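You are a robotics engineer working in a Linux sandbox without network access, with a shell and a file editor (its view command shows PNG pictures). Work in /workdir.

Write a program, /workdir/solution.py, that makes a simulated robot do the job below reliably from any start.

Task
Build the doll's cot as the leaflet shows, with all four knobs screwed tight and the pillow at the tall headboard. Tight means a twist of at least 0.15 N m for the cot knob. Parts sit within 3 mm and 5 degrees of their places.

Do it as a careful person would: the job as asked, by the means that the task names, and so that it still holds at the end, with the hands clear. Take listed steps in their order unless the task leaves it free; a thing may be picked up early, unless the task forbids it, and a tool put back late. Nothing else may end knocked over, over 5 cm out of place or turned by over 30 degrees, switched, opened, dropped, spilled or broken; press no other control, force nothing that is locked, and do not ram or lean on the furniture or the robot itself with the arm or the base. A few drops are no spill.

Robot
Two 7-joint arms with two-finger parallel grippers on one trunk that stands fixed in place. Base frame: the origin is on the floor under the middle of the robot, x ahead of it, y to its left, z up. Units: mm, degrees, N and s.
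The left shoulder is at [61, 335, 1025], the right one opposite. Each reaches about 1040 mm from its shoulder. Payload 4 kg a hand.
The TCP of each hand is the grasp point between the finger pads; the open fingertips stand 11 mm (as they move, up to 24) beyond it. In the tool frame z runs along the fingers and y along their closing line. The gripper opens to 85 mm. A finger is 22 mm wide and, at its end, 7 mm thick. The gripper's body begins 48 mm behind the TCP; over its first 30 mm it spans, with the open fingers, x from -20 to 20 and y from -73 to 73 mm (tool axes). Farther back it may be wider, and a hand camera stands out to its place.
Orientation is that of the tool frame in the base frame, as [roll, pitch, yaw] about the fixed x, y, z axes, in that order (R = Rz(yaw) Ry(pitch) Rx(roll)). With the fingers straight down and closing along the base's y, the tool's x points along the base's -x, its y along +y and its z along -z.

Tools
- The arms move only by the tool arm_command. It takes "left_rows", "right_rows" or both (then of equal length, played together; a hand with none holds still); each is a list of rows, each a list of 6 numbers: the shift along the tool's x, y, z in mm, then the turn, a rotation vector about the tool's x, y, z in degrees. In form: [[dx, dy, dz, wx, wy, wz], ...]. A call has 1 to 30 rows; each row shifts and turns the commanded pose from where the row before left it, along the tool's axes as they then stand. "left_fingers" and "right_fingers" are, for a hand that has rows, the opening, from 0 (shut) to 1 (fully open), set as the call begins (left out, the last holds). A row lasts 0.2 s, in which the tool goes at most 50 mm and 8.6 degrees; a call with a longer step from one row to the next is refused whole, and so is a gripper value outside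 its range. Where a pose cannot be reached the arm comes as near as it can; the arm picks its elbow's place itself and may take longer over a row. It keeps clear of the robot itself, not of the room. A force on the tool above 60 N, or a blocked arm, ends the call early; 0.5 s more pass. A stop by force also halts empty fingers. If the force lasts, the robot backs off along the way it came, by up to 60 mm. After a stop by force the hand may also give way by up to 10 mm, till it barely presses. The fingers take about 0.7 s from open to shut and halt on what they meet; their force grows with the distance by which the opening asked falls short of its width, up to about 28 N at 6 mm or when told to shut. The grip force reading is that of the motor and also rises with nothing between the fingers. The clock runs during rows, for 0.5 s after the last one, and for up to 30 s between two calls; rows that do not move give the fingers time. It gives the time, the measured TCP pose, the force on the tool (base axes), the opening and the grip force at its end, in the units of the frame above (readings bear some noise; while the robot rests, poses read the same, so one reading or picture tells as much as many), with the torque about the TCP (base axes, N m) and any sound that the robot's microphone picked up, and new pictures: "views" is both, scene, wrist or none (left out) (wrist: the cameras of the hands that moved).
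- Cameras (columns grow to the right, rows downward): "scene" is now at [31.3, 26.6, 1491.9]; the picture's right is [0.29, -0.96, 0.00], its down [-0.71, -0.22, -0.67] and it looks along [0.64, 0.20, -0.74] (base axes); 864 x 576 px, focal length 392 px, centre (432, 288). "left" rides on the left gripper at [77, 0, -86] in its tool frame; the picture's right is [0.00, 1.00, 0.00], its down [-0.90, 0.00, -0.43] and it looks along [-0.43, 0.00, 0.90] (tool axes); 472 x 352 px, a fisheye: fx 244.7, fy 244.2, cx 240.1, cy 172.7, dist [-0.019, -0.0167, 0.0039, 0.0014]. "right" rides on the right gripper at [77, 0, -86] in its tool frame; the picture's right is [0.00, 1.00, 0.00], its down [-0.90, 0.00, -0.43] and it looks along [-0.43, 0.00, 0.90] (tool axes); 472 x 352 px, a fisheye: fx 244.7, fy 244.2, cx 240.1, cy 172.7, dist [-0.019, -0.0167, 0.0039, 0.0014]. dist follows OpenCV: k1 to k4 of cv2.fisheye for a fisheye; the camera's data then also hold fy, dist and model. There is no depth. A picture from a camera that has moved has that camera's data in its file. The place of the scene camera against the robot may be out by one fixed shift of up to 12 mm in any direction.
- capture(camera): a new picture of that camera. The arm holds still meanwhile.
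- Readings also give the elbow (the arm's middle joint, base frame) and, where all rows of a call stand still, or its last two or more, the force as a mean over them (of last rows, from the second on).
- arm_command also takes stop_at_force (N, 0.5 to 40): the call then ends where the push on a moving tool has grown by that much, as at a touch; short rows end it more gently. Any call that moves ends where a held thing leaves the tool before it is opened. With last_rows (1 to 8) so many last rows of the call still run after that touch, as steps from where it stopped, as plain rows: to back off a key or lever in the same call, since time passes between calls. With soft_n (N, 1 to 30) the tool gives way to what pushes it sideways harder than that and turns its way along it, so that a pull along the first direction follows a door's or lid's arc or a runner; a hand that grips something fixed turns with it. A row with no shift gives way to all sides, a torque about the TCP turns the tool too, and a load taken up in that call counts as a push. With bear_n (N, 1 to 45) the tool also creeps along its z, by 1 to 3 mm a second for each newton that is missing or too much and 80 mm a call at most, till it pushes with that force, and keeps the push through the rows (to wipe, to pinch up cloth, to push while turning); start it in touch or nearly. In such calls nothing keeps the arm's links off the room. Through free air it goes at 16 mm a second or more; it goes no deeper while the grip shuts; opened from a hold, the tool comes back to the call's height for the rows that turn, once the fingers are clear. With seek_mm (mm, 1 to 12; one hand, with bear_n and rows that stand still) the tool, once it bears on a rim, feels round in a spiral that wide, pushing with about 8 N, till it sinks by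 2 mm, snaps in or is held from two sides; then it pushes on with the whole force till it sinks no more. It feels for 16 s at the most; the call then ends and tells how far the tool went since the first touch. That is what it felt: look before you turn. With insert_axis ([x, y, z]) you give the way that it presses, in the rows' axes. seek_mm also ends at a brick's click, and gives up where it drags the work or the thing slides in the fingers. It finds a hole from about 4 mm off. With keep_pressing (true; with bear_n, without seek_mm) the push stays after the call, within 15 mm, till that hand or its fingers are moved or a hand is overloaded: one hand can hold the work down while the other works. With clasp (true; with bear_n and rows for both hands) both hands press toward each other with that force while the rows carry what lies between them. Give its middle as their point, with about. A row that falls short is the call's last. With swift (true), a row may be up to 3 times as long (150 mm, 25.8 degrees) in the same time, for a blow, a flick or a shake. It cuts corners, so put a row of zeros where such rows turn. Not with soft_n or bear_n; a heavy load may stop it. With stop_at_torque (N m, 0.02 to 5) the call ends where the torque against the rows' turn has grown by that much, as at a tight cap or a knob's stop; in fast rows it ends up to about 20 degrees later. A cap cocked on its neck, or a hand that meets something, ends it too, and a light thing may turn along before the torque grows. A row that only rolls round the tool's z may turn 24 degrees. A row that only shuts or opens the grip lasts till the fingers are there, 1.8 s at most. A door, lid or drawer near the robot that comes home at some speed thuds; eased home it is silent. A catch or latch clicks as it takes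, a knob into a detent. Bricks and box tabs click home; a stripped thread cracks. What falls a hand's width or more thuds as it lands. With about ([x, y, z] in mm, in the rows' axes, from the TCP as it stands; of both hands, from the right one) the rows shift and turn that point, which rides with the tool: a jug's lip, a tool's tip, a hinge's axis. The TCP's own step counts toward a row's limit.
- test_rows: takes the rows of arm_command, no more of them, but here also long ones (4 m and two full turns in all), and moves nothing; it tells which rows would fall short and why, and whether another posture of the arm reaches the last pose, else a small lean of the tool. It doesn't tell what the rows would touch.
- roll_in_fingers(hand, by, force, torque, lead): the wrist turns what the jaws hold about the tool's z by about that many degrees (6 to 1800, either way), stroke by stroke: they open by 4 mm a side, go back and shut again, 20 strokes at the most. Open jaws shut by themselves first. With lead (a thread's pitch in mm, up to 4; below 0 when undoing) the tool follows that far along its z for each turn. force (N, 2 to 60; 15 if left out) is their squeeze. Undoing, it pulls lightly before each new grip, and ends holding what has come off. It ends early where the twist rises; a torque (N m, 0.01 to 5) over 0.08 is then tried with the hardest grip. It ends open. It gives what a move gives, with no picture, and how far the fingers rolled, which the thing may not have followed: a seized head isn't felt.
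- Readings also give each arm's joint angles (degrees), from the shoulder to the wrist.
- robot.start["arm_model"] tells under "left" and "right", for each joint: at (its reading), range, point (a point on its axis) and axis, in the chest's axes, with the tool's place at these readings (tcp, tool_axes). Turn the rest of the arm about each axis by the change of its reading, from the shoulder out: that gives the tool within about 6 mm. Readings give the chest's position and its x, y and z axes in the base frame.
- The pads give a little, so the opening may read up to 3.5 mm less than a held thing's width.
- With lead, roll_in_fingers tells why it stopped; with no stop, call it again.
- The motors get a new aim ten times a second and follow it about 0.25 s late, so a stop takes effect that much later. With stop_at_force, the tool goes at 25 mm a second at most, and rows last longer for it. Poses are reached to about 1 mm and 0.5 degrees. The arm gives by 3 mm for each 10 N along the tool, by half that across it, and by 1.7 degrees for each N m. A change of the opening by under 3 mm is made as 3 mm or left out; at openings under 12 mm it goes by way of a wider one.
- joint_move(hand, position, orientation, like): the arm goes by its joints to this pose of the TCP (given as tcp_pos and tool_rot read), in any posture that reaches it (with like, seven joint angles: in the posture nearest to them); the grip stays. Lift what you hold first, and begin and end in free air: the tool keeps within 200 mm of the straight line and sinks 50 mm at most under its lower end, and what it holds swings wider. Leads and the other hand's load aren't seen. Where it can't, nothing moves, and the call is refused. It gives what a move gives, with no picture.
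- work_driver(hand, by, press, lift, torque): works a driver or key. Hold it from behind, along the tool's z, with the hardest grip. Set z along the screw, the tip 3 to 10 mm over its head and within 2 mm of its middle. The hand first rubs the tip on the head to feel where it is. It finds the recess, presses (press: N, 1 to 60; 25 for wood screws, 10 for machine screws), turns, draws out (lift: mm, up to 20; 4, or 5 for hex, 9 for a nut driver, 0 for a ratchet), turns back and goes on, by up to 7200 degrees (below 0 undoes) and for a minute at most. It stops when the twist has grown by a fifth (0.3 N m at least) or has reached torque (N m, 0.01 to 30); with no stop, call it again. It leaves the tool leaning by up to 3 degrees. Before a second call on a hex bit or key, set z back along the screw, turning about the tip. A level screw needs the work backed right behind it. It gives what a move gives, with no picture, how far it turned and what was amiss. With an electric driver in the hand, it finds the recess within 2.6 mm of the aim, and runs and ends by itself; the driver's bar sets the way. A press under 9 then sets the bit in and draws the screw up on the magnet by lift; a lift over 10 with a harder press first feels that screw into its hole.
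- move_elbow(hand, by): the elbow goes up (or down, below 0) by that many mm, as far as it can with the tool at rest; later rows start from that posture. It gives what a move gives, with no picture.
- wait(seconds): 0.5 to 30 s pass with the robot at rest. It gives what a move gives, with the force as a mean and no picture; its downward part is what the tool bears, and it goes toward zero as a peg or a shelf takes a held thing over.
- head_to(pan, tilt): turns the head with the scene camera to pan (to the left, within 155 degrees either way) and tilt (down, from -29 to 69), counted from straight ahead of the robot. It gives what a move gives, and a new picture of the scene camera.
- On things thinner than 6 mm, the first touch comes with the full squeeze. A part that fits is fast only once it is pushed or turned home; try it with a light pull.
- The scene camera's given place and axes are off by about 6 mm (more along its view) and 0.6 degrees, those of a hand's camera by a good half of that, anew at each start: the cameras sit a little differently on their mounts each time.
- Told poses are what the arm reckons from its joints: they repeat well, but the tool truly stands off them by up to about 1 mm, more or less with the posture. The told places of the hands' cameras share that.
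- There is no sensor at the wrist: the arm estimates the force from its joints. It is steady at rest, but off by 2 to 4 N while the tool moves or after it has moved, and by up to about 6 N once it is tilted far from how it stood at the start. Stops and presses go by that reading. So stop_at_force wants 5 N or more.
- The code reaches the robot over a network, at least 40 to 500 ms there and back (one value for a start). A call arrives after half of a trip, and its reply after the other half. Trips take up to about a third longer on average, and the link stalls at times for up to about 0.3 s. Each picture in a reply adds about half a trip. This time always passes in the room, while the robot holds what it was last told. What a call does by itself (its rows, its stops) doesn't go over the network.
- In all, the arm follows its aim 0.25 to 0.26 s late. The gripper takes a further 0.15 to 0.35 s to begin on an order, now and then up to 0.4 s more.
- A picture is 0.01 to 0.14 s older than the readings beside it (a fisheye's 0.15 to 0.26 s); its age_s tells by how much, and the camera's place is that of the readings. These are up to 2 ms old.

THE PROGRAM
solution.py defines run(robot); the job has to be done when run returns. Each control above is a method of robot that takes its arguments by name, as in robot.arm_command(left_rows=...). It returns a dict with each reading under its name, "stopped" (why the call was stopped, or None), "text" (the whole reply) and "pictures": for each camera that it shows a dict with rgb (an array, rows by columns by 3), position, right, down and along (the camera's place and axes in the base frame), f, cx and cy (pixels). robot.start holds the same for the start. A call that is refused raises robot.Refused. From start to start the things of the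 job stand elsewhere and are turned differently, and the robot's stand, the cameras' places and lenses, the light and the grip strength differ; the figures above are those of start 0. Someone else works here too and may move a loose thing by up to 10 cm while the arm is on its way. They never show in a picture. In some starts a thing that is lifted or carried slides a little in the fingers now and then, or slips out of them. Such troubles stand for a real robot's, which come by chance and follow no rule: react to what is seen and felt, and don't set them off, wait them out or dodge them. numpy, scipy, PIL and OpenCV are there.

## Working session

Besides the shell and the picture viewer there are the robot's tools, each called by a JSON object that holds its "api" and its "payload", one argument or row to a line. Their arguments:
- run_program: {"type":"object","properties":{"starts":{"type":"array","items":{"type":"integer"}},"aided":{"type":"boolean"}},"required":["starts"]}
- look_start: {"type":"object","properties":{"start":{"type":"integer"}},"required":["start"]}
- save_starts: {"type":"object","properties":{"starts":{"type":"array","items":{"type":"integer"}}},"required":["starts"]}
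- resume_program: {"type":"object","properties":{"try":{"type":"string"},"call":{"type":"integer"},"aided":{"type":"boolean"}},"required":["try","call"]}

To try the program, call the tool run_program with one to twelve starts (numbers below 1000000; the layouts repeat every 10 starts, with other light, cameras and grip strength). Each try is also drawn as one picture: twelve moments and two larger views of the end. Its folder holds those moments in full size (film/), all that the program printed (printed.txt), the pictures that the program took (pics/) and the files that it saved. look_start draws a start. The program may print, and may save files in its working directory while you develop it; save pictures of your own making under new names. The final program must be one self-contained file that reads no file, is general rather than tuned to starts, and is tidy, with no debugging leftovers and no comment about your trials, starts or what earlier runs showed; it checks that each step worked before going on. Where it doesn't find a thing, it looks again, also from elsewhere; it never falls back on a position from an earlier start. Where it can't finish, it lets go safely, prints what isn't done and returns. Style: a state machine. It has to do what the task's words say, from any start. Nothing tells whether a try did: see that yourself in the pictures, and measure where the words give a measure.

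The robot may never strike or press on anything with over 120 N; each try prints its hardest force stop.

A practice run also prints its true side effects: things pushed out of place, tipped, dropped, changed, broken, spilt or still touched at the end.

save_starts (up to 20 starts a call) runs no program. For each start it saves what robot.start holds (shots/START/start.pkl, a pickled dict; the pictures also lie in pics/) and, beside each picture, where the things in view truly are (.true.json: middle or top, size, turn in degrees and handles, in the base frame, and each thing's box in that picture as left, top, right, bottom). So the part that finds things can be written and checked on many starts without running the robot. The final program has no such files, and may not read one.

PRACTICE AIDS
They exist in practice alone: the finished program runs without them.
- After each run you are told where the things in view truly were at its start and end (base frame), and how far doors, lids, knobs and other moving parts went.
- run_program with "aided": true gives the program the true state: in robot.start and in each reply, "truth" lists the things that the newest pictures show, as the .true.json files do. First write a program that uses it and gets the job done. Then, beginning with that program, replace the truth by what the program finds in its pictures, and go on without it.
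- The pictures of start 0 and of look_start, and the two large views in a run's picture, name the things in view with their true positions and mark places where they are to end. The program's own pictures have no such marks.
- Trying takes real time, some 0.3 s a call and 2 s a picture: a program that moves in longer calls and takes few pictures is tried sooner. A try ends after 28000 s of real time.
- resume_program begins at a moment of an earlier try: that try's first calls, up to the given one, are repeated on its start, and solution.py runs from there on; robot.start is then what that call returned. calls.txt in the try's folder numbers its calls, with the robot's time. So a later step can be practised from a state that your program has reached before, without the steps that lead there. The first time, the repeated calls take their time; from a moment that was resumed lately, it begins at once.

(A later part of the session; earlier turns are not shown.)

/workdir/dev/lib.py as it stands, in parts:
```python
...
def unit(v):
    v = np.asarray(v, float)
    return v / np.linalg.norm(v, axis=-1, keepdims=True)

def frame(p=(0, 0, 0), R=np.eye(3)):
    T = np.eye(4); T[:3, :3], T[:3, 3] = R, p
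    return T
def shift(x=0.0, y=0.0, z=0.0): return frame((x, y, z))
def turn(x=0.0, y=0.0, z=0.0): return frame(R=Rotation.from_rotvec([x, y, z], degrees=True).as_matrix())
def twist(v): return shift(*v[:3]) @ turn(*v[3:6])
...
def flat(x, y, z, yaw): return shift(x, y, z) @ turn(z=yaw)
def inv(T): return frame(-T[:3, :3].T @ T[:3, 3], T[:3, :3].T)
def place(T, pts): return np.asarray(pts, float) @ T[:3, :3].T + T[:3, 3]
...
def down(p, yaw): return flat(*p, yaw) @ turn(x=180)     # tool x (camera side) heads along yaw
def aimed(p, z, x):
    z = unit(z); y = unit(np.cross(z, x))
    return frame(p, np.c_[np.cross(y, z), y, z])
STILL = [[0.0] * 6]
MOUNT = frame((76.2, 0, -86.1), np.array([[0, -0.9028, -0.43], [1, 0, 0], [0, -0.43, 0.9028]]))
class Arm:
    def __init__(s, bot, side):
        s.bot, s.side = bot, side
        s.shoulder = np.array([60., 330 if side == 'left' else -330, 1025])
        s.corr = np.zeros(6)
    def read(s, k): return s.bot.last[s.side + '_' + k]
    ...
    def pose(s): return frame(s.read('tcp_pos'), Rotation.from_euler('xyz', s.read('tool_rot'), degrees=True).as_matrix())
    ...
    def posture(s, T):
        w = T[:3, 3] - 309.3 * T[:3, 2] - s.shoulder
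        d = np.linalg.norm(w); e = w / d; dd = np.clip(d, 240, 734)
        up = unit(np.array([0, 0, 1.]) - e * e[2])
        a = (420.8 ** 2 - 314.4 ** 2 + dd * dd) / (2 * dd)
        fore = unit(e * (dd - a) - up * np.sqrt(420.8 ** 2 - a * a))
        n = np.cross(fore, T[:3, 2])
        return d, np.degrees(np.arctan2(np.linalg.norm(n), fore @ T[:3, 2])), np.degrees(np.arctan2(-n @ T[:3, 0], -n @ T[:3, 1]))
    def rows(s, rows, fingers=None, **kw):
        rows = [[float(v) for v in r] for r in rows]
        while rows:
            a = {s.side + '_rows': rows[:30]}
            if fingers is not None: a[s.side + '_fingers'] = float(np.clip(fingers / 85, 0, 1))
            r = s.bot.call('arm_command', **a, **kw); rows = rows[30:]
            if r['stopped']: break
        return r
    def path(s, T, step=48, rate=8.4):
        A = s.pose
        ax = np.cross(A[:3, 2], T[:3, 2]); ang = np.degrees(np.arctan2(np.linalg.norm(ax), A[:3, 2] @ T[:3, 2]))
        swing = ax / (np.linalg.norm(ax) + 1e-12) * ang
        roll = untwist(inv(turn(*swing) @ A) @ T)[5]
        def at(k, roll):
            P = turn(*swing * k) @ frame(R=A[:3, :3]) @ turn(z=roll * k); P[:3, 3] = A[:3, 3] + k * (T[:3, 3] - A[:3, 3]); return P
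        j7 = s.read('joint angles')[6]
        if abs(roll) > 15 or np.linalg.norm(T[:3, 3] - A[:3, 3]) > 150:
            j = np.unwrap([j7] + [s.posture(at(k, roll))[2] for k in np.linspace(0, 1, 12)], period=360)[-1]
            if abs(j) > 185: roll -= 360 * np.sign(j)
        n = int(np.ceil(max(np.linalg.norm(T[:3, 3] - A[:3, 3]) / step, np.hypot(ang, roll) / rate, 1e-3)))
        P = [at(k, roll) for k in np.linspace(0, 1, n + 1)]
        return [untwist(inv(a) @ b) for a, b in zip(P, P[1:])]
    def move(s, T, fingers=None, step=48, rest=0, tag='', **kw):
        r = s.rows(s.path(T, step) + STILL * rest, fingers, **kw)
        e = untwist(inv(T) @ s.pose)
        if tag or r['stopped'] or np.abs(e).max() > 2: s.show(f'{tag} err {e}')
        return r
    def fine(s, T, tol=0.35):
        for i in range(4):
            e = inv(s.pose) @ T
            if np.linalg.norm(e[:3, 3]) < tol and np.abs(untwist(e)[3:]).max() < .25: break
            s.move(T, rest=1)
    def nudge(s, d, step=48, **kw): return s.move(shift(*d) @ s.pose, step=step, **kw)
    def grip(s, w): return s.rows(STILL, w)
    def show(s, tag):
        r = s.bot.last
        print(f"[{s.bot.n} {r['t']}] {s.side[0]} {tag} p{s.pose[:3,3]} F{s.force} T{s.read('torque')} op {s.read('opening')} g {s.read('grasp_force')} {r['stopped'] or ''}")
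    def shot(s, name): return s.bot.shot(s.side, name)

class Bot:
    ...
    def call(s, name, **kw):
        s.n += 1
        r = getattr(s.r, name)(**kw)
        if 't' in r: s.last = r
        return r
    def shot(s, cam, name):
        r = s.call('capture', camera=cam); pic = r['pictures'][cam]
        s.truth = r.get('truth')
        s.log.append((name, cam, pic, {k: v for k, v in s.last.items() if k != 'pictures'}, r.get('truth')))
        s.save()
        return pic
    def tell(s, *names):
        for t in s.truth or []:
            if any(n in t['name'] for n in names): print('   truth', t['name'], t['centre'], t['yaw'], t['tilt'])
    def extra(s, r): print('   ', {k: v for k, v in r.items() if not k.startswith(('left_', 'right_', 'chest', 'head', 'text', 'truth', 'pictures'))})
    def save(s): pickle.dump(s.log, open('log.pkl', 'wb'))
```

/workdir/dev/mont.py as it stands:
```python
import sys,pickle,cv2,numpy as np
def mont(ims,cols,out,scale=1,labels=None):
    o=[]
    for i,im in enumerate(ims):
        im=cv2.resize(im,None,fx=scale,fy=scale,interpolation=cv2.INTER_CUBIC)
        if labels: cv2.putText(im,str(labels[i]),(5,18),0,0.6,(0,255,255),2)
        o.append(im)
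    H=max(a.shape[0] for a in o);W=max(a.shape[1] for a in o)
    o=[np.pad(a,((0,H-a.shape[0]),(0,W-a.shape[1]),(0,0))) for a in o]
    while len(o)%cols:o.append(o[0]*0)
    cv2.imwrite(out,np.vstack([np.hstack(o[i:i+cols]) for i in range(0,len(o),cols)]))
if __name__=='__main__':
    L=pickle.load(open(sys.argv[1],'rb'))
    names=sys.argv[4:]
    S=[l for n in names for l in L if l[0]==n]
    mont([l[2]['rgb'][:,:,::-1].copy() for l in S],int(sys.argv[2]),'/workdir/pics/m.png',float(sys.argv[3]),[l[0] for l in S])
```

View /workdir/pics/m.png

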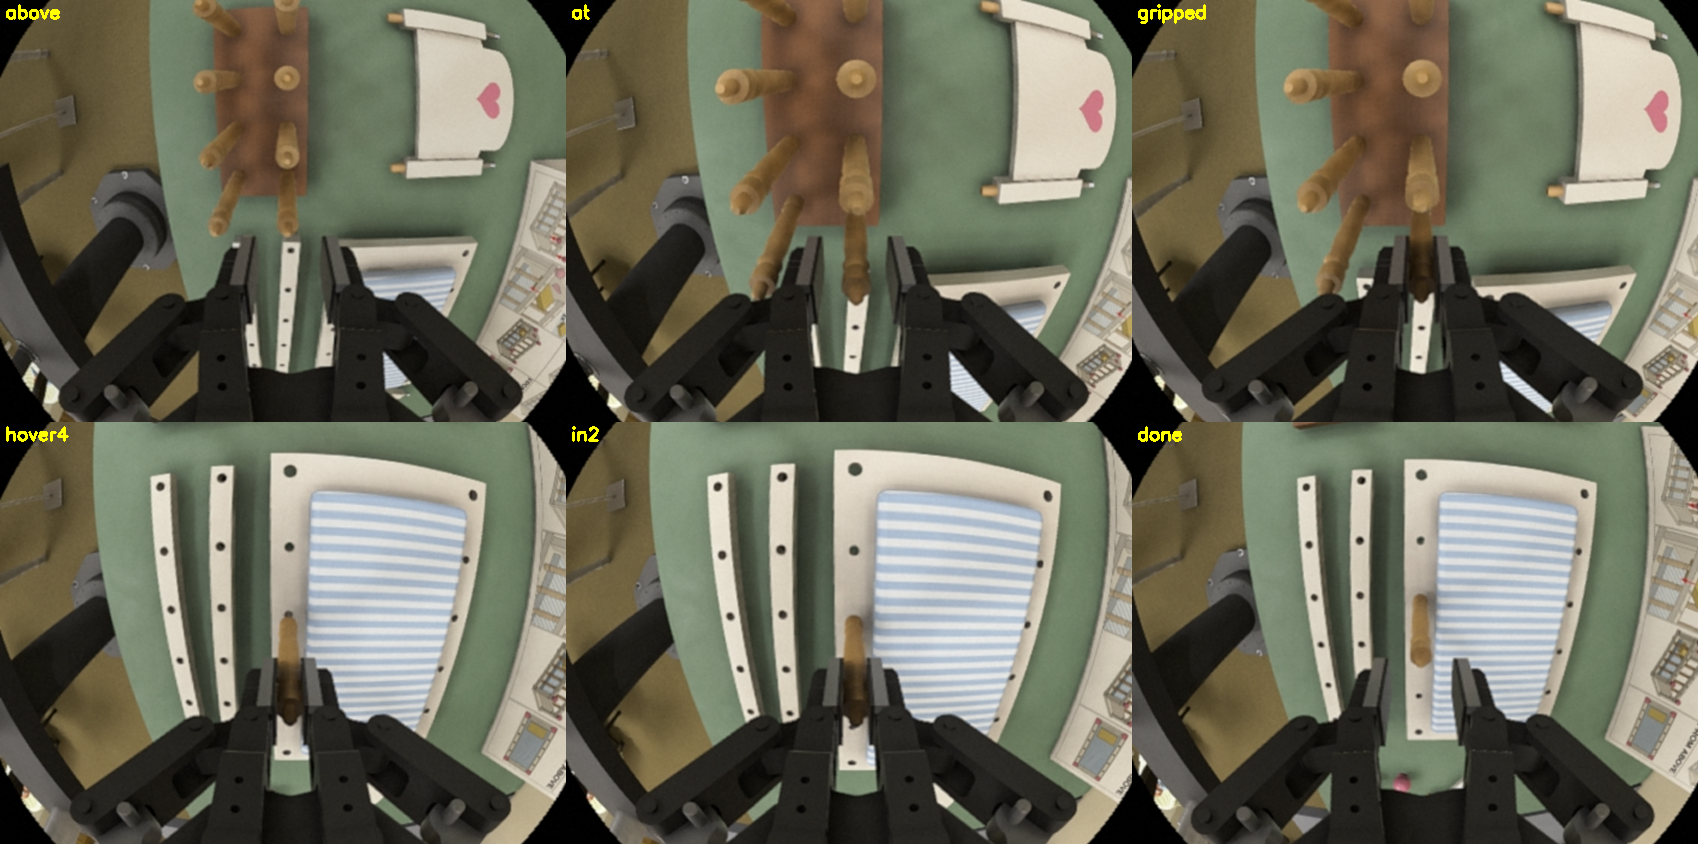

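```bash
cd /workdir
python3 - <<'EOF'
s=open('dev/lib.py').read()
s=s.replace("""            r = s.bot.call('arm_command', **a, **kw); rows = rows[30:]
            if r['stopped']: break""","""            r = s.bot.call('arm_command', **a, **kw)
            for w in rows[:30]: s.aim = s.aim @ twist(w)
            rows = rows[30:]
            if r['stopped']:
                s.aim = s.pose; break""")
s=s.replace("s.corr = np.zeros(6)","s.corr = np.zeros(6); s.aim = s.pose")
s=s.replace("""    def path(s, T, step=48, rate=8.4):
        A = s.pose""","""    def path(s, T, step=48, rate=8.4):
        A = s.aim""")
s=s.replace("""        r = s.rows(s.path(T, step) + STILL * rest, fingers, **kw)""","""        if free: s.aim = s.pose
        r = s.rows(s.path(T, step) + STILL * rest, fingers, **kw)""").replace("rest=0, tag='', **kw","rest=0, tag='', free=True, **kw")
s=s.replace("return s.move(shift(*d) @ s.pose, step=step, **kw)","return s.move(shift(*d) @ s.aim, step=step, free=False, **kw)")
s=s.replace("{r['stopped'] or ''}","{(r['stopped'] or '')[:40]} {r.get('sound','')}")
s=s.replace("if not k.startswith(('left_',","if not k.startswith(('stopped', 'left j', 'right j', 'left_',")
open('dev/lib.py','w').write(s)
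EOF
cat dev/lib.py > solution.py; cat >> solution.py <<'EOF'

def lean(a): return turn(y=-a)
def run(robot):
    b = Bot(robot); L, R = b.left, b.right
    # board frame: x=u, y=v (up the posts), z=w
    F = flat(764, -11, 748, 153 + 90) @ shift(y=-49)
    a = np.radians(25); t = np.array([0, np.sin(a), -np.cos(a)])
    tip = np.array([66, -9 + 11 * np.cos(a), -7 + 11 * np.sin(a)])
    G = aimed(tip - 23.5 * t, t, [0, 1, 0])
    print(R.posture(F @ G))
    R.move(shift(z=100) @ F @ G, 34, tag='above'); R.shot('r_above')
    R.move(F @ G @ shift(z=-25), tag='near'); R.move(F @ G, step=8, stop_at_force=8, tag='at'); R.shot('r_at')
    R.grip(0); R.show('gripped'); R.nudge([0, 0, 150], step=25, tag='lift'); R.shot('r_held'); b.tell('foot')
    g = np.radians(45); v = np.array([0, np.cos(g), np.sin(g)]); w = np.array([0, -np.sin(g), np.cos(g)])
    H = frame([480, -30, 960], np.c_[np.cross(v, w), v, w])
    R.move(H @ G, tag='present'); print(R.read('joint angles'), R.posture(R.pose)); R.shot('r_pres'); b.tell('foot'); print(place(H, [0, 49, 0]))
    K = aimed([-20, 72, 0], [0, -1, 0], [-1, 0, 0])
    print(L.posture(H @ K))
    L.move(H @ K @ shift(z=-70), 40, tag='meet'); print(L.read('joint angles')); L.shot('l_meet')
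    L.move(H @ K, step=15, stop_at_force=8, tag='on'); L.shot('l_on'); b.shot('scene', 'sc')
    L.grip(0); L.show('took'); R.show('giver'); R.grip(40); R.move(H @ G @ shift(z=-60), tag='off'); R.shot('r_off'); L.shot('l_held')
    R.move(H @ G @ shift(z=-120, x=-30), 85, tag='off'); R.shot('r_off2')
    B = flat(735, 249, 772, -91)
    mid = place(B, [[-121.21, -66.41, 0], [-121.73, 65.38, 0]]); u = unit(mid[0] - mid[1])
    P = frame(mid.mean(0), np.c_[u, [0, 0, 1], np.cross(u, [0, 0, 1])])
    L.move(shift(z=100) @ P @ K, tag='over'); L.shot('l_over'); b.tell('foot')
    T = shift(z=16) @ P @ K
    L.move(T); L.fine(T); L.shot('l_hover'); b.tell('foot')
    def observe(target, d, dist, side, name):
        C = aimed(np.array(target) - unit(d) * dist, d, np.cross(side, d)); T = C @ inv(MOUNT)
        R.move(T, rest=2, tag=name); print(R.read('joint angles'), R.posture(T)); R.shot(name)
    observe(P[:3, 3] + [0, 0, 20], [0.45, 1, -0.9], 270, [0, 0, -1], 'o1')
    b.shot('scene', 'sc2')
    L.nudge([0, 0, -19], step=2, stop_at_force=10, tag='down'); R.shot('o2'); b.tell('foot'); print(T[:3, 3])
EOF
```

```text
(no output)
```

{"api": "run_program", "payload": {
  "starts": [1],
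  "aided": true
}}

```text
start 1: the program ran to its end; ended at 43 s after 36 calls; force stops 0; side effects: none; picture: runs/005_start1/film.png
truly, at the start (base frame, mm): cot base middle [735.0, 249.0, 764.0], turned -91.0 degrees; cot headboard middle [775.0, 521.0, 748.0], turned -176.0 degrees; cot footboard middle [764.0, -11.0, 748.0], turned 153.0 degrees; cot spindle middle [580.0, 565.0, 798.0], turned -90.0 degrees; cot spindle middle [580.0, 525.0, 798.0], turned -90.0 degrees; cot spindle middle [580.0, 485.0, 798.0], turned -90.0 degrees; cot spindle middle [580.0, 445.0, 798.0], turned -90.0 degrees; cot spindle middle [620.0, 565.0, 798.0], turned -90.0 degrees; cot spindle middle [620.0, 525.0, 798.0], turned -90.0 degrees; cot spindle middle [620.0, 485.0, 798.0], turned -90.0 degrees; cot spindle middle [620.0, 445.0, 798.0], turned -90.0 degrees; cot rail middle [575.0, 248.0, 747.0], turned -91.0 degrees; cot rail middle [616.0, 248.0, 747.0], turned -93.0 degrees; cot pillow middle [601.0, -153.0, 751.0], turned 114.0 degrees; cot knob middle [598.0, -7.0, 754.0], turned -113.0 degrees; cot knob middle [535.0, 69.0, 754.0], turned -106.0 degrees
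truly, at the end (base frame, mm): cot base middle [812.0, 248.0, 764.0], turned -94.0 degrees; cot headboard middle [775.0, 521.0, 748.0], turned -176.0 degrees; cot footboard middle [764.0, -11.0, 748.0], turned 153.0 degrees; cot spindle middle [580.0, 565.0, 798.0], turned -90.0 degrees; cot spindle middle [580.0, 525.0, 798.0], turned -90.0 degrees; cot spindle middle [580.0, 485.0, 798.0], turned -90.0 degrees; cot spindle middle [580.0, 445.0, 798.0], turned -90.0 degrees; cot spindle middle [620.0, 565.0, 798.0], turned -90.0 degrees; cot spindle middle [620.0, 525.0, 798.0], turned -90.0 degrees; cot spindle middle [620.0, 485.0, 798.0], turned -90.0 degrees; cot spindle middle [620.0, 445.0, 798.0], turned -90.0 degrees; cot rail middle [575.0, 248.0, 747.0], turned -91.0 degrees; cot rail middle [616.0, 248.0, 747.0], turned -93.0 degrees; cot pillow middle [601.0, -153.0, 751.0], turned 114.0 degrees; cot knob middle [598.0, -7.0, 754.0], turned -113.0 degrees; cot knob middle [535.0, 69.0, 754.0], turned -106.0 degrees
3 964.2] F[0.1 0.3 1.4] T[0.01, 0.14, 0.02] op 33.6 g 0.0  
[7 9.1] r gripped p[530.  -30.3 964.3] F[0.  0.4 1.2] T[0.02, 0.13, 0.01] op 0.0 g 18.9  
[8 10.7] r lift err [ -87.68   89.34 -167.39   -7.06  -10.13   74.7 ] p[ 508.   -54.9 1031.6] F[-0.1  0.7 -1.6] T[-0.03, -0.11, -0.09] op 0.0 g 18.4  
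   truth cot footboard [764.0, -11.0, 748.0] 153.0 90
[10 12.0] r present err [  57.91  -39.2   -26.68  106.45  -26.33 -140.36] p[ 506.8  -55.  1030.6] F[ 0.5  0.4 -1.6] T[0.04, -0.03, -0.07] op 0.0 g 18.9  
[4.6, 65.4, -108.9, 76.2, 82.7, 117.4, 175.3] (np.float64(575.9683473853297), np.float64(70.75829334578091), np.float64(143.626657802714))
   truth cot footboard [764.0, -11.0, 748.0] 153.0 90
[480.     4.65 994.65]
(np.float64(458.29886175238744), np.float64(57.05023570840297), np.float64(-159.59385614985345))
[12 14.9] l meet err [ 0.3  -0.28  0.3  -0.1   0.14  0.  ] p[ 459.7   70.  1060.4] F[ 2.7  0.7 -0.8] T[-0.05, 0.61, -0.32] op 40.1 g 0.0  
[11.2, 17.1, 7.2, 100.9, -51.6, 68.6, -161.5]
[14 18.7] l on err [-0.1  -0.21 -0.2  -0.    0.14  0.  ] p[ 460.1   20.9 1011.2] F[ 2.8  1.3 -0.6] T[-0.3, 0.42, -0.28] op 40.1 g 0.0  
[17 21.1] l took p[ 460.3   21.  1011.4] F[ 2.7  1.3 -0.6] T[-0.29, 0.42, -0.27] op 0.0 g 18.7  
[17 21.1] r giver p[ 506.6  -54.6 1030.7] F[ 0.2  0.3 -1.2] T[0.05, -0.08, -0.06] op 0.0 g 17.8  
[19 23.6] r off err [  57.16  -40.1    33.59  105.92  -25.69 -141.15] p[ 505.9  -55.  1029.8] F[-0.2  0.1 -0.7] T[0.13, -0.08, 0.0] op 40.1 g 0.1  
[22 25.9] r off err [  86.84  -41.2    93.6   106.27  -25.86 -141.96] p[ 504.8  -55.1 1029.5] F[ 0.3  0.6 -0.7] T[0.09, 0.01, 0.0] op 85.2 g 0.0  
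[24 31.7] l over err [-0.61 -0.8  -0.5  -0.2   0.1  -0.07] p[756.  371.  944.5] F[ 1.6 -0.1  0.2] T[0.02, 0.3, -0.1] op 0.0 g 18.4  
   truth cot footboard [764.0, -11.0, 748.0] 153.0 90
[27 34.4] l  err [-0.8   0.3   2.4   0.2  -0.5   0.23] p[755.8 369.9 857.6] F[2.7 1.2 1.7] T[0.02, 0.6, -0.02] op 0.0 g 18.2  
   truth cot footboard [764.0, -11.0, 748.0] 153.0 90
[32 39.4] r o1 err [  73.4   -37.53 -367.41  -99.58    2.48  125.58] p[ 504.4  -54.1 1028.2] F[ 0.1  0.2 -0.3] T[0.1, -0.04, -0.06] op 85.2 g 0.0  
[4.2, 66.2, -110.1, 77.9, 83.3, 117.2, 175.7] (np.float64(582.0913897138033), np.float64(47.644769458552666), np.float64(-152.03558675939647))
[35 42.8] l down err [-0.5   0.2   0.2  -0.3  -0.3   0.13] p[756.1 370.  840.8] F[2.6 1.7 0.5] T[-0.21, 0.4, 0.19] op 0.0 g 18.7  
   truth cot footboard [764.0, -11.0, 748.0] 153.0 90
[756.6  370.19 860.  ]
```

```bash
cd /workdir; R=$(ls -d runs/* | tail -1); head -14 $R/printed.txt; python3 dev/mont.py $R/log.pkl 3 1.2 r_at r_held l_meet r_off2 l_held l_hover o1 o2 l_over
```

```text
(np.float64(613.2434972068013), np.float64(44.69365640606019), np.float64(82.73255509154582))
[1 3.9] r above err [ -84.55   55.5  -153.02   -7.81  -10.33   75.19] p[531.3 -28.8 969.9] F[0.3 0.  1.7] T[0.0, 0.16, -0.04] op 33.6 g 0.1  
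[3 5.2] r near err [ -42.51   55.68 -217.43   -7.72  -10.34   74.69] p[531.5 -29.1 968.7] F[0.2 0.  1.5] T[0.04, 0.19, 0.03] op 33.6 g 0.1  
[5 7.1] r at err [ -45.13   57.43 -238.69   -7.55  -10.46   74.12] p[530.  -30.3 964.2] F[0.1 0.3 1.4] T[0.01, 0.14, 0.02] op 33.6 g 0.0  
[7 9.1] r gripped p[530.  -30.3 964.3] F[0.  0.4 1.2] T[0.02, 0.13, 0.01] op 0.0 g 18.9  
[8 10.7] r lift err [ -87.68   89.34 -167.39   -7.06  -10.13   74.7 ] p[ 508.   -54.9 1031.6] F[-0.1  0.7 -1.6] T[-0.03, -0.11, -0.09] op 0.0 g 18.4  
   truth cot footboard [764.0, -11.0, 748.0] 153.0 90
[10 12.0] r present err [  57.91  -39.2   -26.68  106.45  -26.33 -140.36] p[ 506.8  -55.  1030.6] F[ 0.5  0.4 -1.6] T[0.04, -0.03, -0.07] op 0.0 g 18.9  
[4.6, 65.4, -108.9, 76.2, 82.7, 117.4, 175.3] (np.float64(575.9683473853297), np.float64(70.75829334578091), np.float64(143.626657802714))
   truth cot footboard [764.0, -11.0, 748.0] 153.0 90
[480.     4.65 994.65]
(np.float64(458.29886175238744), np.float64(57.05023570840297), np.float64(-159.59385614985345))
[12 14.9] l meet err [ 0.3  -0.28  0.3  -0.1   0.14  0.  ] p[ 459.7   70.  1060.4] F[ 2.7  0.7 -0.8] T[-0.05, 0.61, -0.32] op 40.1 g 0.0  
[11.2, 17.1, 7.2, 100.9, -51.6, 68.6, -161.5]
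```

View /workdir/pics/m.png

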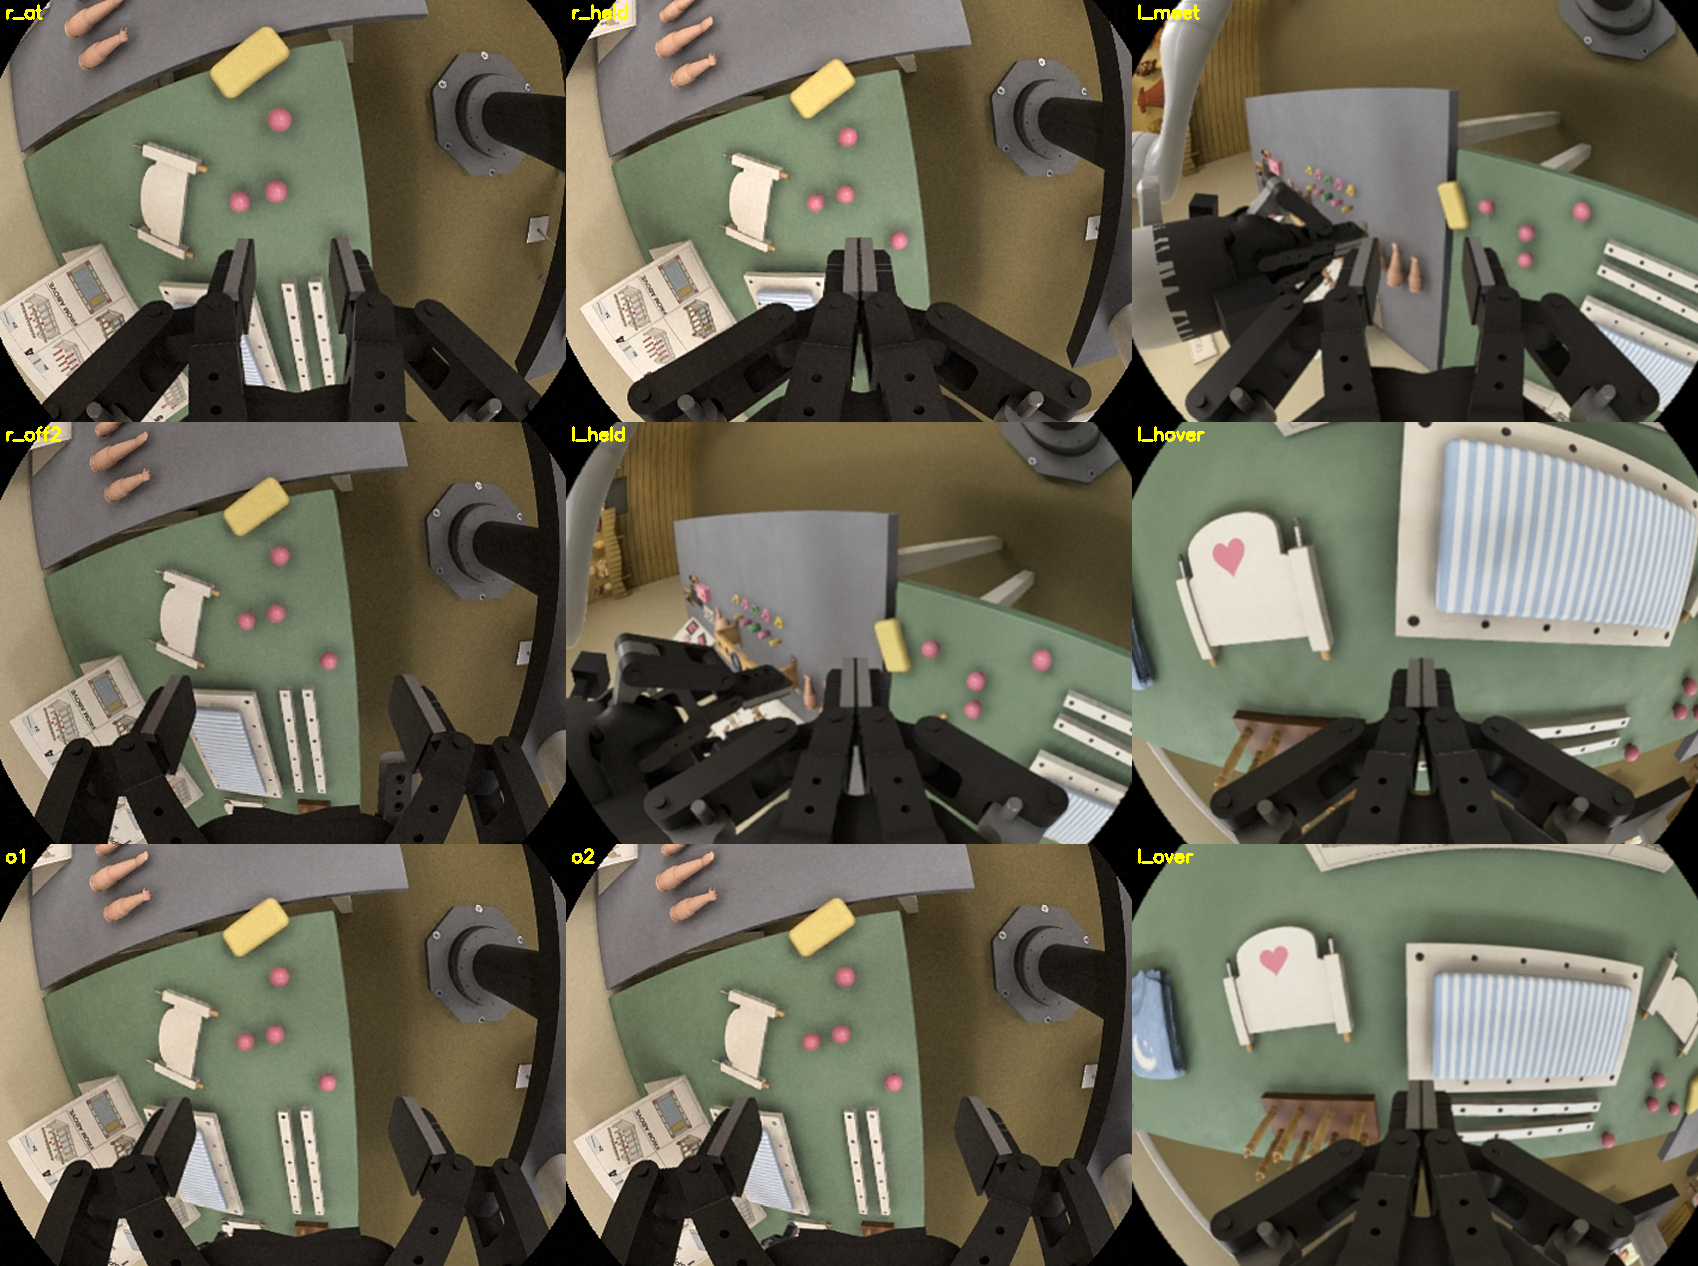

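```bash
cd /workdir; python3 - <<'EOF'
s=open('dev/lib.py').read()
s=s.replace("np.degrees(np.arctan2(-n @ T[:3, 0], -n @ T[:3, 1]))","np.degrees(np.arctan2(-n @ T[:3, 0], -n @ T[:3, 1]))")
s=s.replace("j7 = s.read('joint angles')[6]","j7 = s.read('joint angles')[6] * np.sign(s.shoulder[1])")
s=s.replace("        return d, np.degrees(np.arctan2(np.linalg.norm(n), fore @ T[:3, 2])), np.degrees(np.arctan2(-n @ T[:3, 0], -n @ T[:3, 1]))","        return np.array([d, np.degrees(np.arctan2(np.linalg.norm(n), fore @ T[:3, 2])), np.degrees(np.arctan2(-n @ T[:3, 0], -n @ T[:3, 1]))])")
s=s.replace("""        return r
    def fine""","""        if np.abs(e[:3]).max() > 25 and not r['stopped']: raise RuntimeError('short')
        return r
    def fine""")
open('dev/lib.py','w').write(s)
t=open('solution.py').read().split("def lean")[1]
t=t.replace("    B = flat(735, 249, 772, -91)\n","""    L.move(down([700, 330, 950], 0)); L.shot('l_base'); b.tell('base')
    tb = [x for x in b.truth if 'base' in x['name']][0]
    B = flat(*tb['centre'][:2], 772, tb['yaw'])
""").replace("K = aimed([-20, 72, 0], [0, -1, 0], [-1, 0, 0])","K = aimed([-20, 72, 0], [0.35, -1, 0], [-1, 0, 0])")
open('solution.py','w').write(s+"\ndef lean"+t)
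EOF
python3 -c "
exec(open('solution.py').read())
import pickle
class X: start=pickle.load(open('shots/1/start.pkl','rb'))
b=Bot(X); print(b.right.posture(b.right.pose), b.right.read('joint angles'))
u=np.array([-1.,0,0]);P=frame([737,370,772],np.c_[u,[0,0,1],np.cross(u,[0,0,1])])
for K in (aimed([-20, 72, 0], [0.35, -1, 0], [-1, 0, 0]),aimed([20, 72, 0], [-0.35, -1, 0], [-1, 0, 0])): print(b.left.posture(P@K))
"; sed -i 's/K = aimed(\[-20, 72, 0\], \[0.35, -1, 0\]/K = aimed([-15, 72, 0], [-0.2, -1, 0]/' solution.py
```

```text
[ 574.35   83.01 -134.93] [46.3, 18.6, 2.1, 78.2, -0.7, 83.1, 135.7]
[807.83 113.37   3.11]
[567.22  35.12   5.83]
```

{"api": "run_program", "payload": {
  "starts": [1],
  "aided": true
}}

```text
start 1: the program ran to its end; ended at 51 s after 36 calls; force stops 0; side effects: cot foot is still touched; picture: runs/006_start1/film.png
truly, at the start (base frame, mm): cot base middle [735.0, 249.0, 764.0], turned -91.0 degrees; cot headboard middle [775.0, 521.0, 748.0], turned -176.0 degrees; cot footboard middle [764.0, -11.0, 748.0], turned 153.0 degrees; cot spindle middle [580.0, 565.0, 798.0], turned -90.0 degrees; cot spindle middle [580.0, 525.0, 798.0], turned -90.0 degrees; cot spindle middle [580.0, 485.0, 798.0], turned -90.0 degrees; cot spindle middle [580.0, 445.0, 798.0], turned -90.0 degrees; cot spindle middle [620.0, 565.0, 798.0], turned -90.0 degrees; cot spindle middle [620.0, 525.0, 798.0], turned -90.0 degrees; cot spindle middle [620.0, 485.0, 798.0], turned -90.0 degrees; cot spindle middle [620.0, 445.0, 798.0], turned -90.0 degrees; cot rail middle [575.0, 248.0, 747.0], turned -91.0 degrees; cot rail middle [616.0, 248.0, 747.0], turned -93.0 degrees; cot pillow middle [601.0, -153.0, 751.0],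 turned 114.0 degrees; cot knob middle [598.0, -7.0, 754.0], turned -113.0 degrees; cot knob middle [535.0, 69.0, 754.0], turned -106.0 degrees
truly, at the end (base frame, mm): cot base middle [735.0, 249.0, 764.0], turned -91.0 degrees; cot headboard middle [775.0, 521.0, 748.0], turned -176.0 degrees; cot footboard middle [738.0, 370.0, 831.0], turned -91.0 degrees; cot spindle middle [580.0, 565.0, 798.0], turned -90.0 degrees; cot spindle middle [580.0, 525.0, 798.0], turned -90.0 degrees; cot spindle middle [580.0, 485.0, 798.0], turned -90.0 degrees; cot spindle middle [580.0, 445.0, 798.0], turned -90.0 degrees; cot spindle middle [620.0, 565.0, 798.0], turned -90.0 degrees; cot spindle middle [620.0, 525.0, 798.0], turned -90.0 degrees; cot spindle middle [620.0, 485.0, 798.0], turned -90.0 degrees; cot spindle middle [620.0, 445.0, 798.0], turned -90.0 degrees; cot rail middle [575.0, 248.0, 747.0], turned -91.0 degrees; cot rail middle [616.0, 248.0, 747.0], turned -93.0 degrees; cot pillow middle [601.0, -153.0, 751.0], turned 114.0 degrees; cot knob middle [598.0, -7.0, 754.0], turned -113.0 degrees; cot knob middle [535.0, 69.0, 754.0], turned -106.0 degrees
 r above err [-0.1  -1.61 -0.11  0.14 -0.3  -0.09] p[683. -42. 867.] F[-2.   0.7  0.1] T[-0.17, -0.16, -0.16] op 33.6 g 0.1  
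[3 7.1] r near err [-0.03  0.8   0.54 -0.03  0.2  -0.36] p[672.8 -39.5 789.1] F[-0.8 -1.7  1. ] T[0.31, 0.0, 0.06] op 33.6 g 0.1  
[4 8.8] r at err [ 0.13  0.85 -0.55 -0.28  0.1   0.18] p[681.9 -44.2 767.5] F[-1.  -0.1  1.9] T[0.14, 0.05, -0.02] op 33.6 g 0.0  
[6 10.8] r gripped p[681.9 -43.7 767.7] F[-0.8  0.   1.9] T[0.15, 0.02, 0.0] op 16.1 g 23.0  
[7 12.8] r lift err [ 0.26  0.81 -1.15 -0.34 -0.    0.09] p[681.8 -44.1 918.1] F[-0.5 -1.6  0.5] T[0.25, 0.08, 0.02] op 16.1 g 22.8  
   truth cot footboard [763.0, -12.0, 898.0] -154.0 90
[9 17.2] r present err [-0.64 -0.1   0.16 -0.28  0.41 -0.44] p[545.9 -49.8 966.4] F[ 0.4 -0.5 -0.3] T[0.05, 0.1, 0.23] op 16.1 g 22.9  
[-36.5, 66.9, -66.2, 97.0, -22.1, 36.4, 105.6] [ 486.64   74.97 -142.49]
   truth cot footboard [479.0, 5.0, 994.0] 90.0 45
[480.     4.65 994.65]
[ 515.7    71.4  -164.55]
[11 20.2] l meet err [-0.56  0.14  0.39 -0.07  0.06  0.01] p[ 479.2   69.2 1059. ] F[ 2.5  0.9 -1.6] T[-0.4, 0.66, -0.26] op 40.1 g 0.0  
[10.0, 27.3, 7.2, 86.2, -48.4, 83.2, -165.1]
[13 24.1] l on err [-0.06 -0.35 -0.21 -0.07 -0.01  0.09] p[ 465.1   20.8 1011.3] F[3.  1.4 0.2] T[-0.2, 0.73, -0.29] op 40.1 g 0.0  
[16 26.5] l took p[ 465.    21.5 1011.2] F[2.8 1.2 0.2] T[-0.11, 0.64, -0.23] op 7.9 g 23.0  
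[16 26.5] r giver p[545.8 -49.7 966.2] F[-0.5 -0.9 -0.4] T[-0.02, 0.01, 0.1] op 16.1 g 23.2  
[18 29.0] r off err [ 0.47 -0.3   0.06  0.01  0.    0.07] p[ 545.7 -105.9  988. ] F[ 0.   0.1 -1. ] T[0.21, 0.11, 0.21] op 40.3 g 0.0  
[21 31.4] r off err [-1.18  0.2   0.6   0.2   0.1  -0.  ] p[ 546.2 -172.6  978.6] F[-0.8 -0.7 -0.8] T[0.22, 0.02, -0.05] op 85.2 g 0.1  
   truth cot base [735.0, 249.0, 764.0] -91.0 0
[25 38.6] l over err [-0.57  0.46  0.8  -0.11 -0.01  0.03] p[751.2 369.8 943.1] F[1.9 1.6 1.5] T[-0.15, 0.43, -0.21] op 7.9 g 23.2  
   truth cot footboard [738.0, 370.0, 917.0] -91.0 2
   truth cot footboard [738.0, 370.0, 834.0] -91.0 1
[32 47.1] r o1 err [ 0.27  0.85  0.39  0.14 -0.09  0.14] p[678.7 239.7 868.8] F[-0.2  0.4 -0.3] T[0.0, -0.01, 0.1] op 85.2 g 0.0  
[0.7, 95.6, -81.5, 74.4, -22.0, -10.6, 113.0] [ 582.09   47.64 -152.04]
[35 50.2] l down err [  3.51   0.05 -15.    -0.21  -0.21   0.03] p[752.1 370.2 856.4] F[0.  0.6 1.9] T[0.05, 0.28, 0.08] op 7.9 g 22.6 stopped in row 8 (left hand): the force  
   truth cot footboard [738.0, 370.0, 831.0] -91.0 0
[751.6  370.26 860.  ]
```

```bash
cd /workdir; R=$(ls -d runs/* | tail -1); head -14 $R/printed.txt; python3 dev/mont.py $R/log.pkl 3 1.2 r_at r_held l_meet r_off2 l_held l_hover o1 o2 l_over
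```

```text
[613.24  44.69  82.73]
[1 5.7] r above err [-0.1  -1.61 -0.11  0.14 -0.3  -0.09] p[683. -42. 867.] F[-2.   0.7  0.1] T[-0.17, -0.16, -0.16] op 33.6 g 0.1  
[3 7.1] r near err [-0.03  0.8   0.54 -0.03  0.2  -0.36] p[672.8 -39.5 789.1] F[-0.8 -1.7  1. ] T[0.31, 0.0, 0.06] op 33.6 g 0.1  
[4 8.8] r at err [ 0.13  0.85 -0.55 -0.28  0.1   0.18] p[681.9 -44.2 767.5] F[-1.  -0.1  1.9] T[0.14, 0.05, -0.02] op 33.6 g 0.0  
[6 10.8] r gripped p[681.9 -43.7 767.7] F[-0.8  0.   1.9] T[0.15, 0.02, 0.0] op 16.1 g 23.0  
[7 12.8] r lift err [ 0.26  0.81 -1.15 -0.34 -0.    0.09] p[681.8 -44.1 918.1] F[-0.5 -1.6  0.5] T[0.25, 0.08, 0.02] op 16.1 g 22.8  
   truth cot footboard [763.0, -12.0, 898.0] -154.0 90
[9 17.2] r present err [-0.64 -0.1   0.16 -0.28  0.41 -0.44] p[545.9 -49.8 966.4] F[ 0.4 -0.5 -0.3] T[0.05, 0.1, 0.23] op 16.1 g 22.9  
[-36.5, 66.9, -66.2, 97.0, -22.1, 36.4, 105.6] [ 486.64   74.97 -142.49]
   truth cot footboard [479.0, 5.0, 994.0] 90.0 45
[480.     4.65 994.65]
[ 515.7    71.4  -164.55]
[11 20.2] l meet err [-0.56  0.14  0.39 -0.07  0.06  0.01] p[ 479.2   69.2 1059. ] F[ 2.5  0.9 -1.6] T[-0.4, 0.66, -0.26] op 40.1 g 0.0  
[10.0, 27.3, 7.2, 86.2, -48.4, 83.2, -165.1]
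```

View /workdir/pics/m.png

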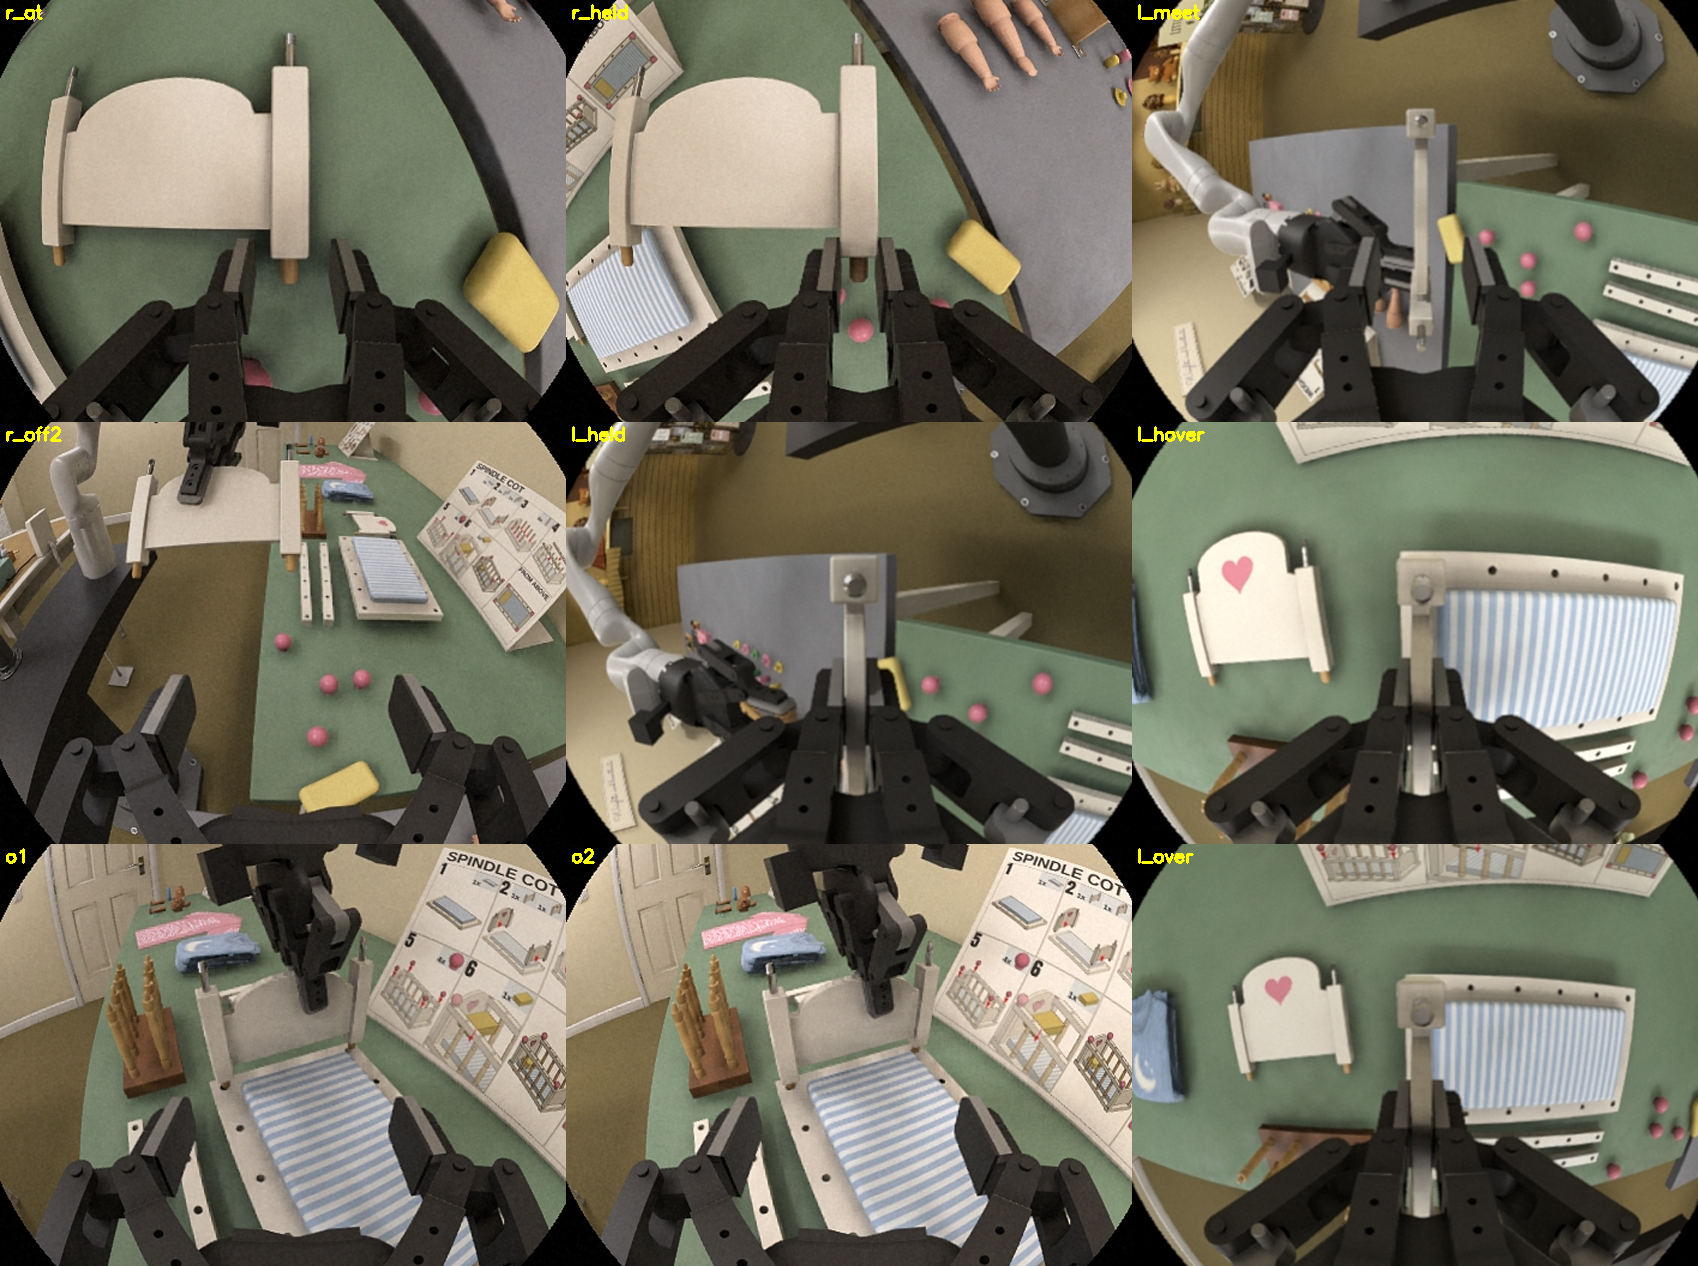

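```bash
cd /workdir
python3 - <<'EOF'
import pickle,cv2,numpy as np,sys
sys.path.insert(0,'dev')
from mont import mont
L={l[0]:l for l in pickle.load(open('runs/006_start1/log.pkl','rb'))}
mont([L[n][2]['rgb'][:,:,::-1][150:220,160:320].copy() for n in ['o1','o2']],2,'pics/m.png',5)
EOF
tail -8 runs/006_start1/calls.txt; cat dev/lib.py > solution.py; cat >> solution.py <<'EOF'

def run(robot):
    b = Bot(robot); L, R = b.left, b.right
    for f in (10, 20, 30):
        r = L.nudge([0, 0, -16], step=2, stop_at_force=f, tag='down'); b.extra(r); R.shot('o%d' % f); b.tell('foot', 'base')
    L.nudge([0, 0, 5], tag='relax')
    r = L.rows(STILL * 3, bear_n=12, seek_mm=4, insert_axis=list(map(float, L.pose[:3, :3].T @ [0, 0, -1]))); b.extra(r); L.show('seek'); R.shot('seek'); b.tell('foot', 'base')
EOF
```

```text
29 42.4 s arm_command
30 43.5 s arm_command
31 43.8 s capture
32 47.1 s arm_command
33 47.3 s capture
34 47.7 s capture
35 50.2 s arm_command
36 50.4 s capture
```

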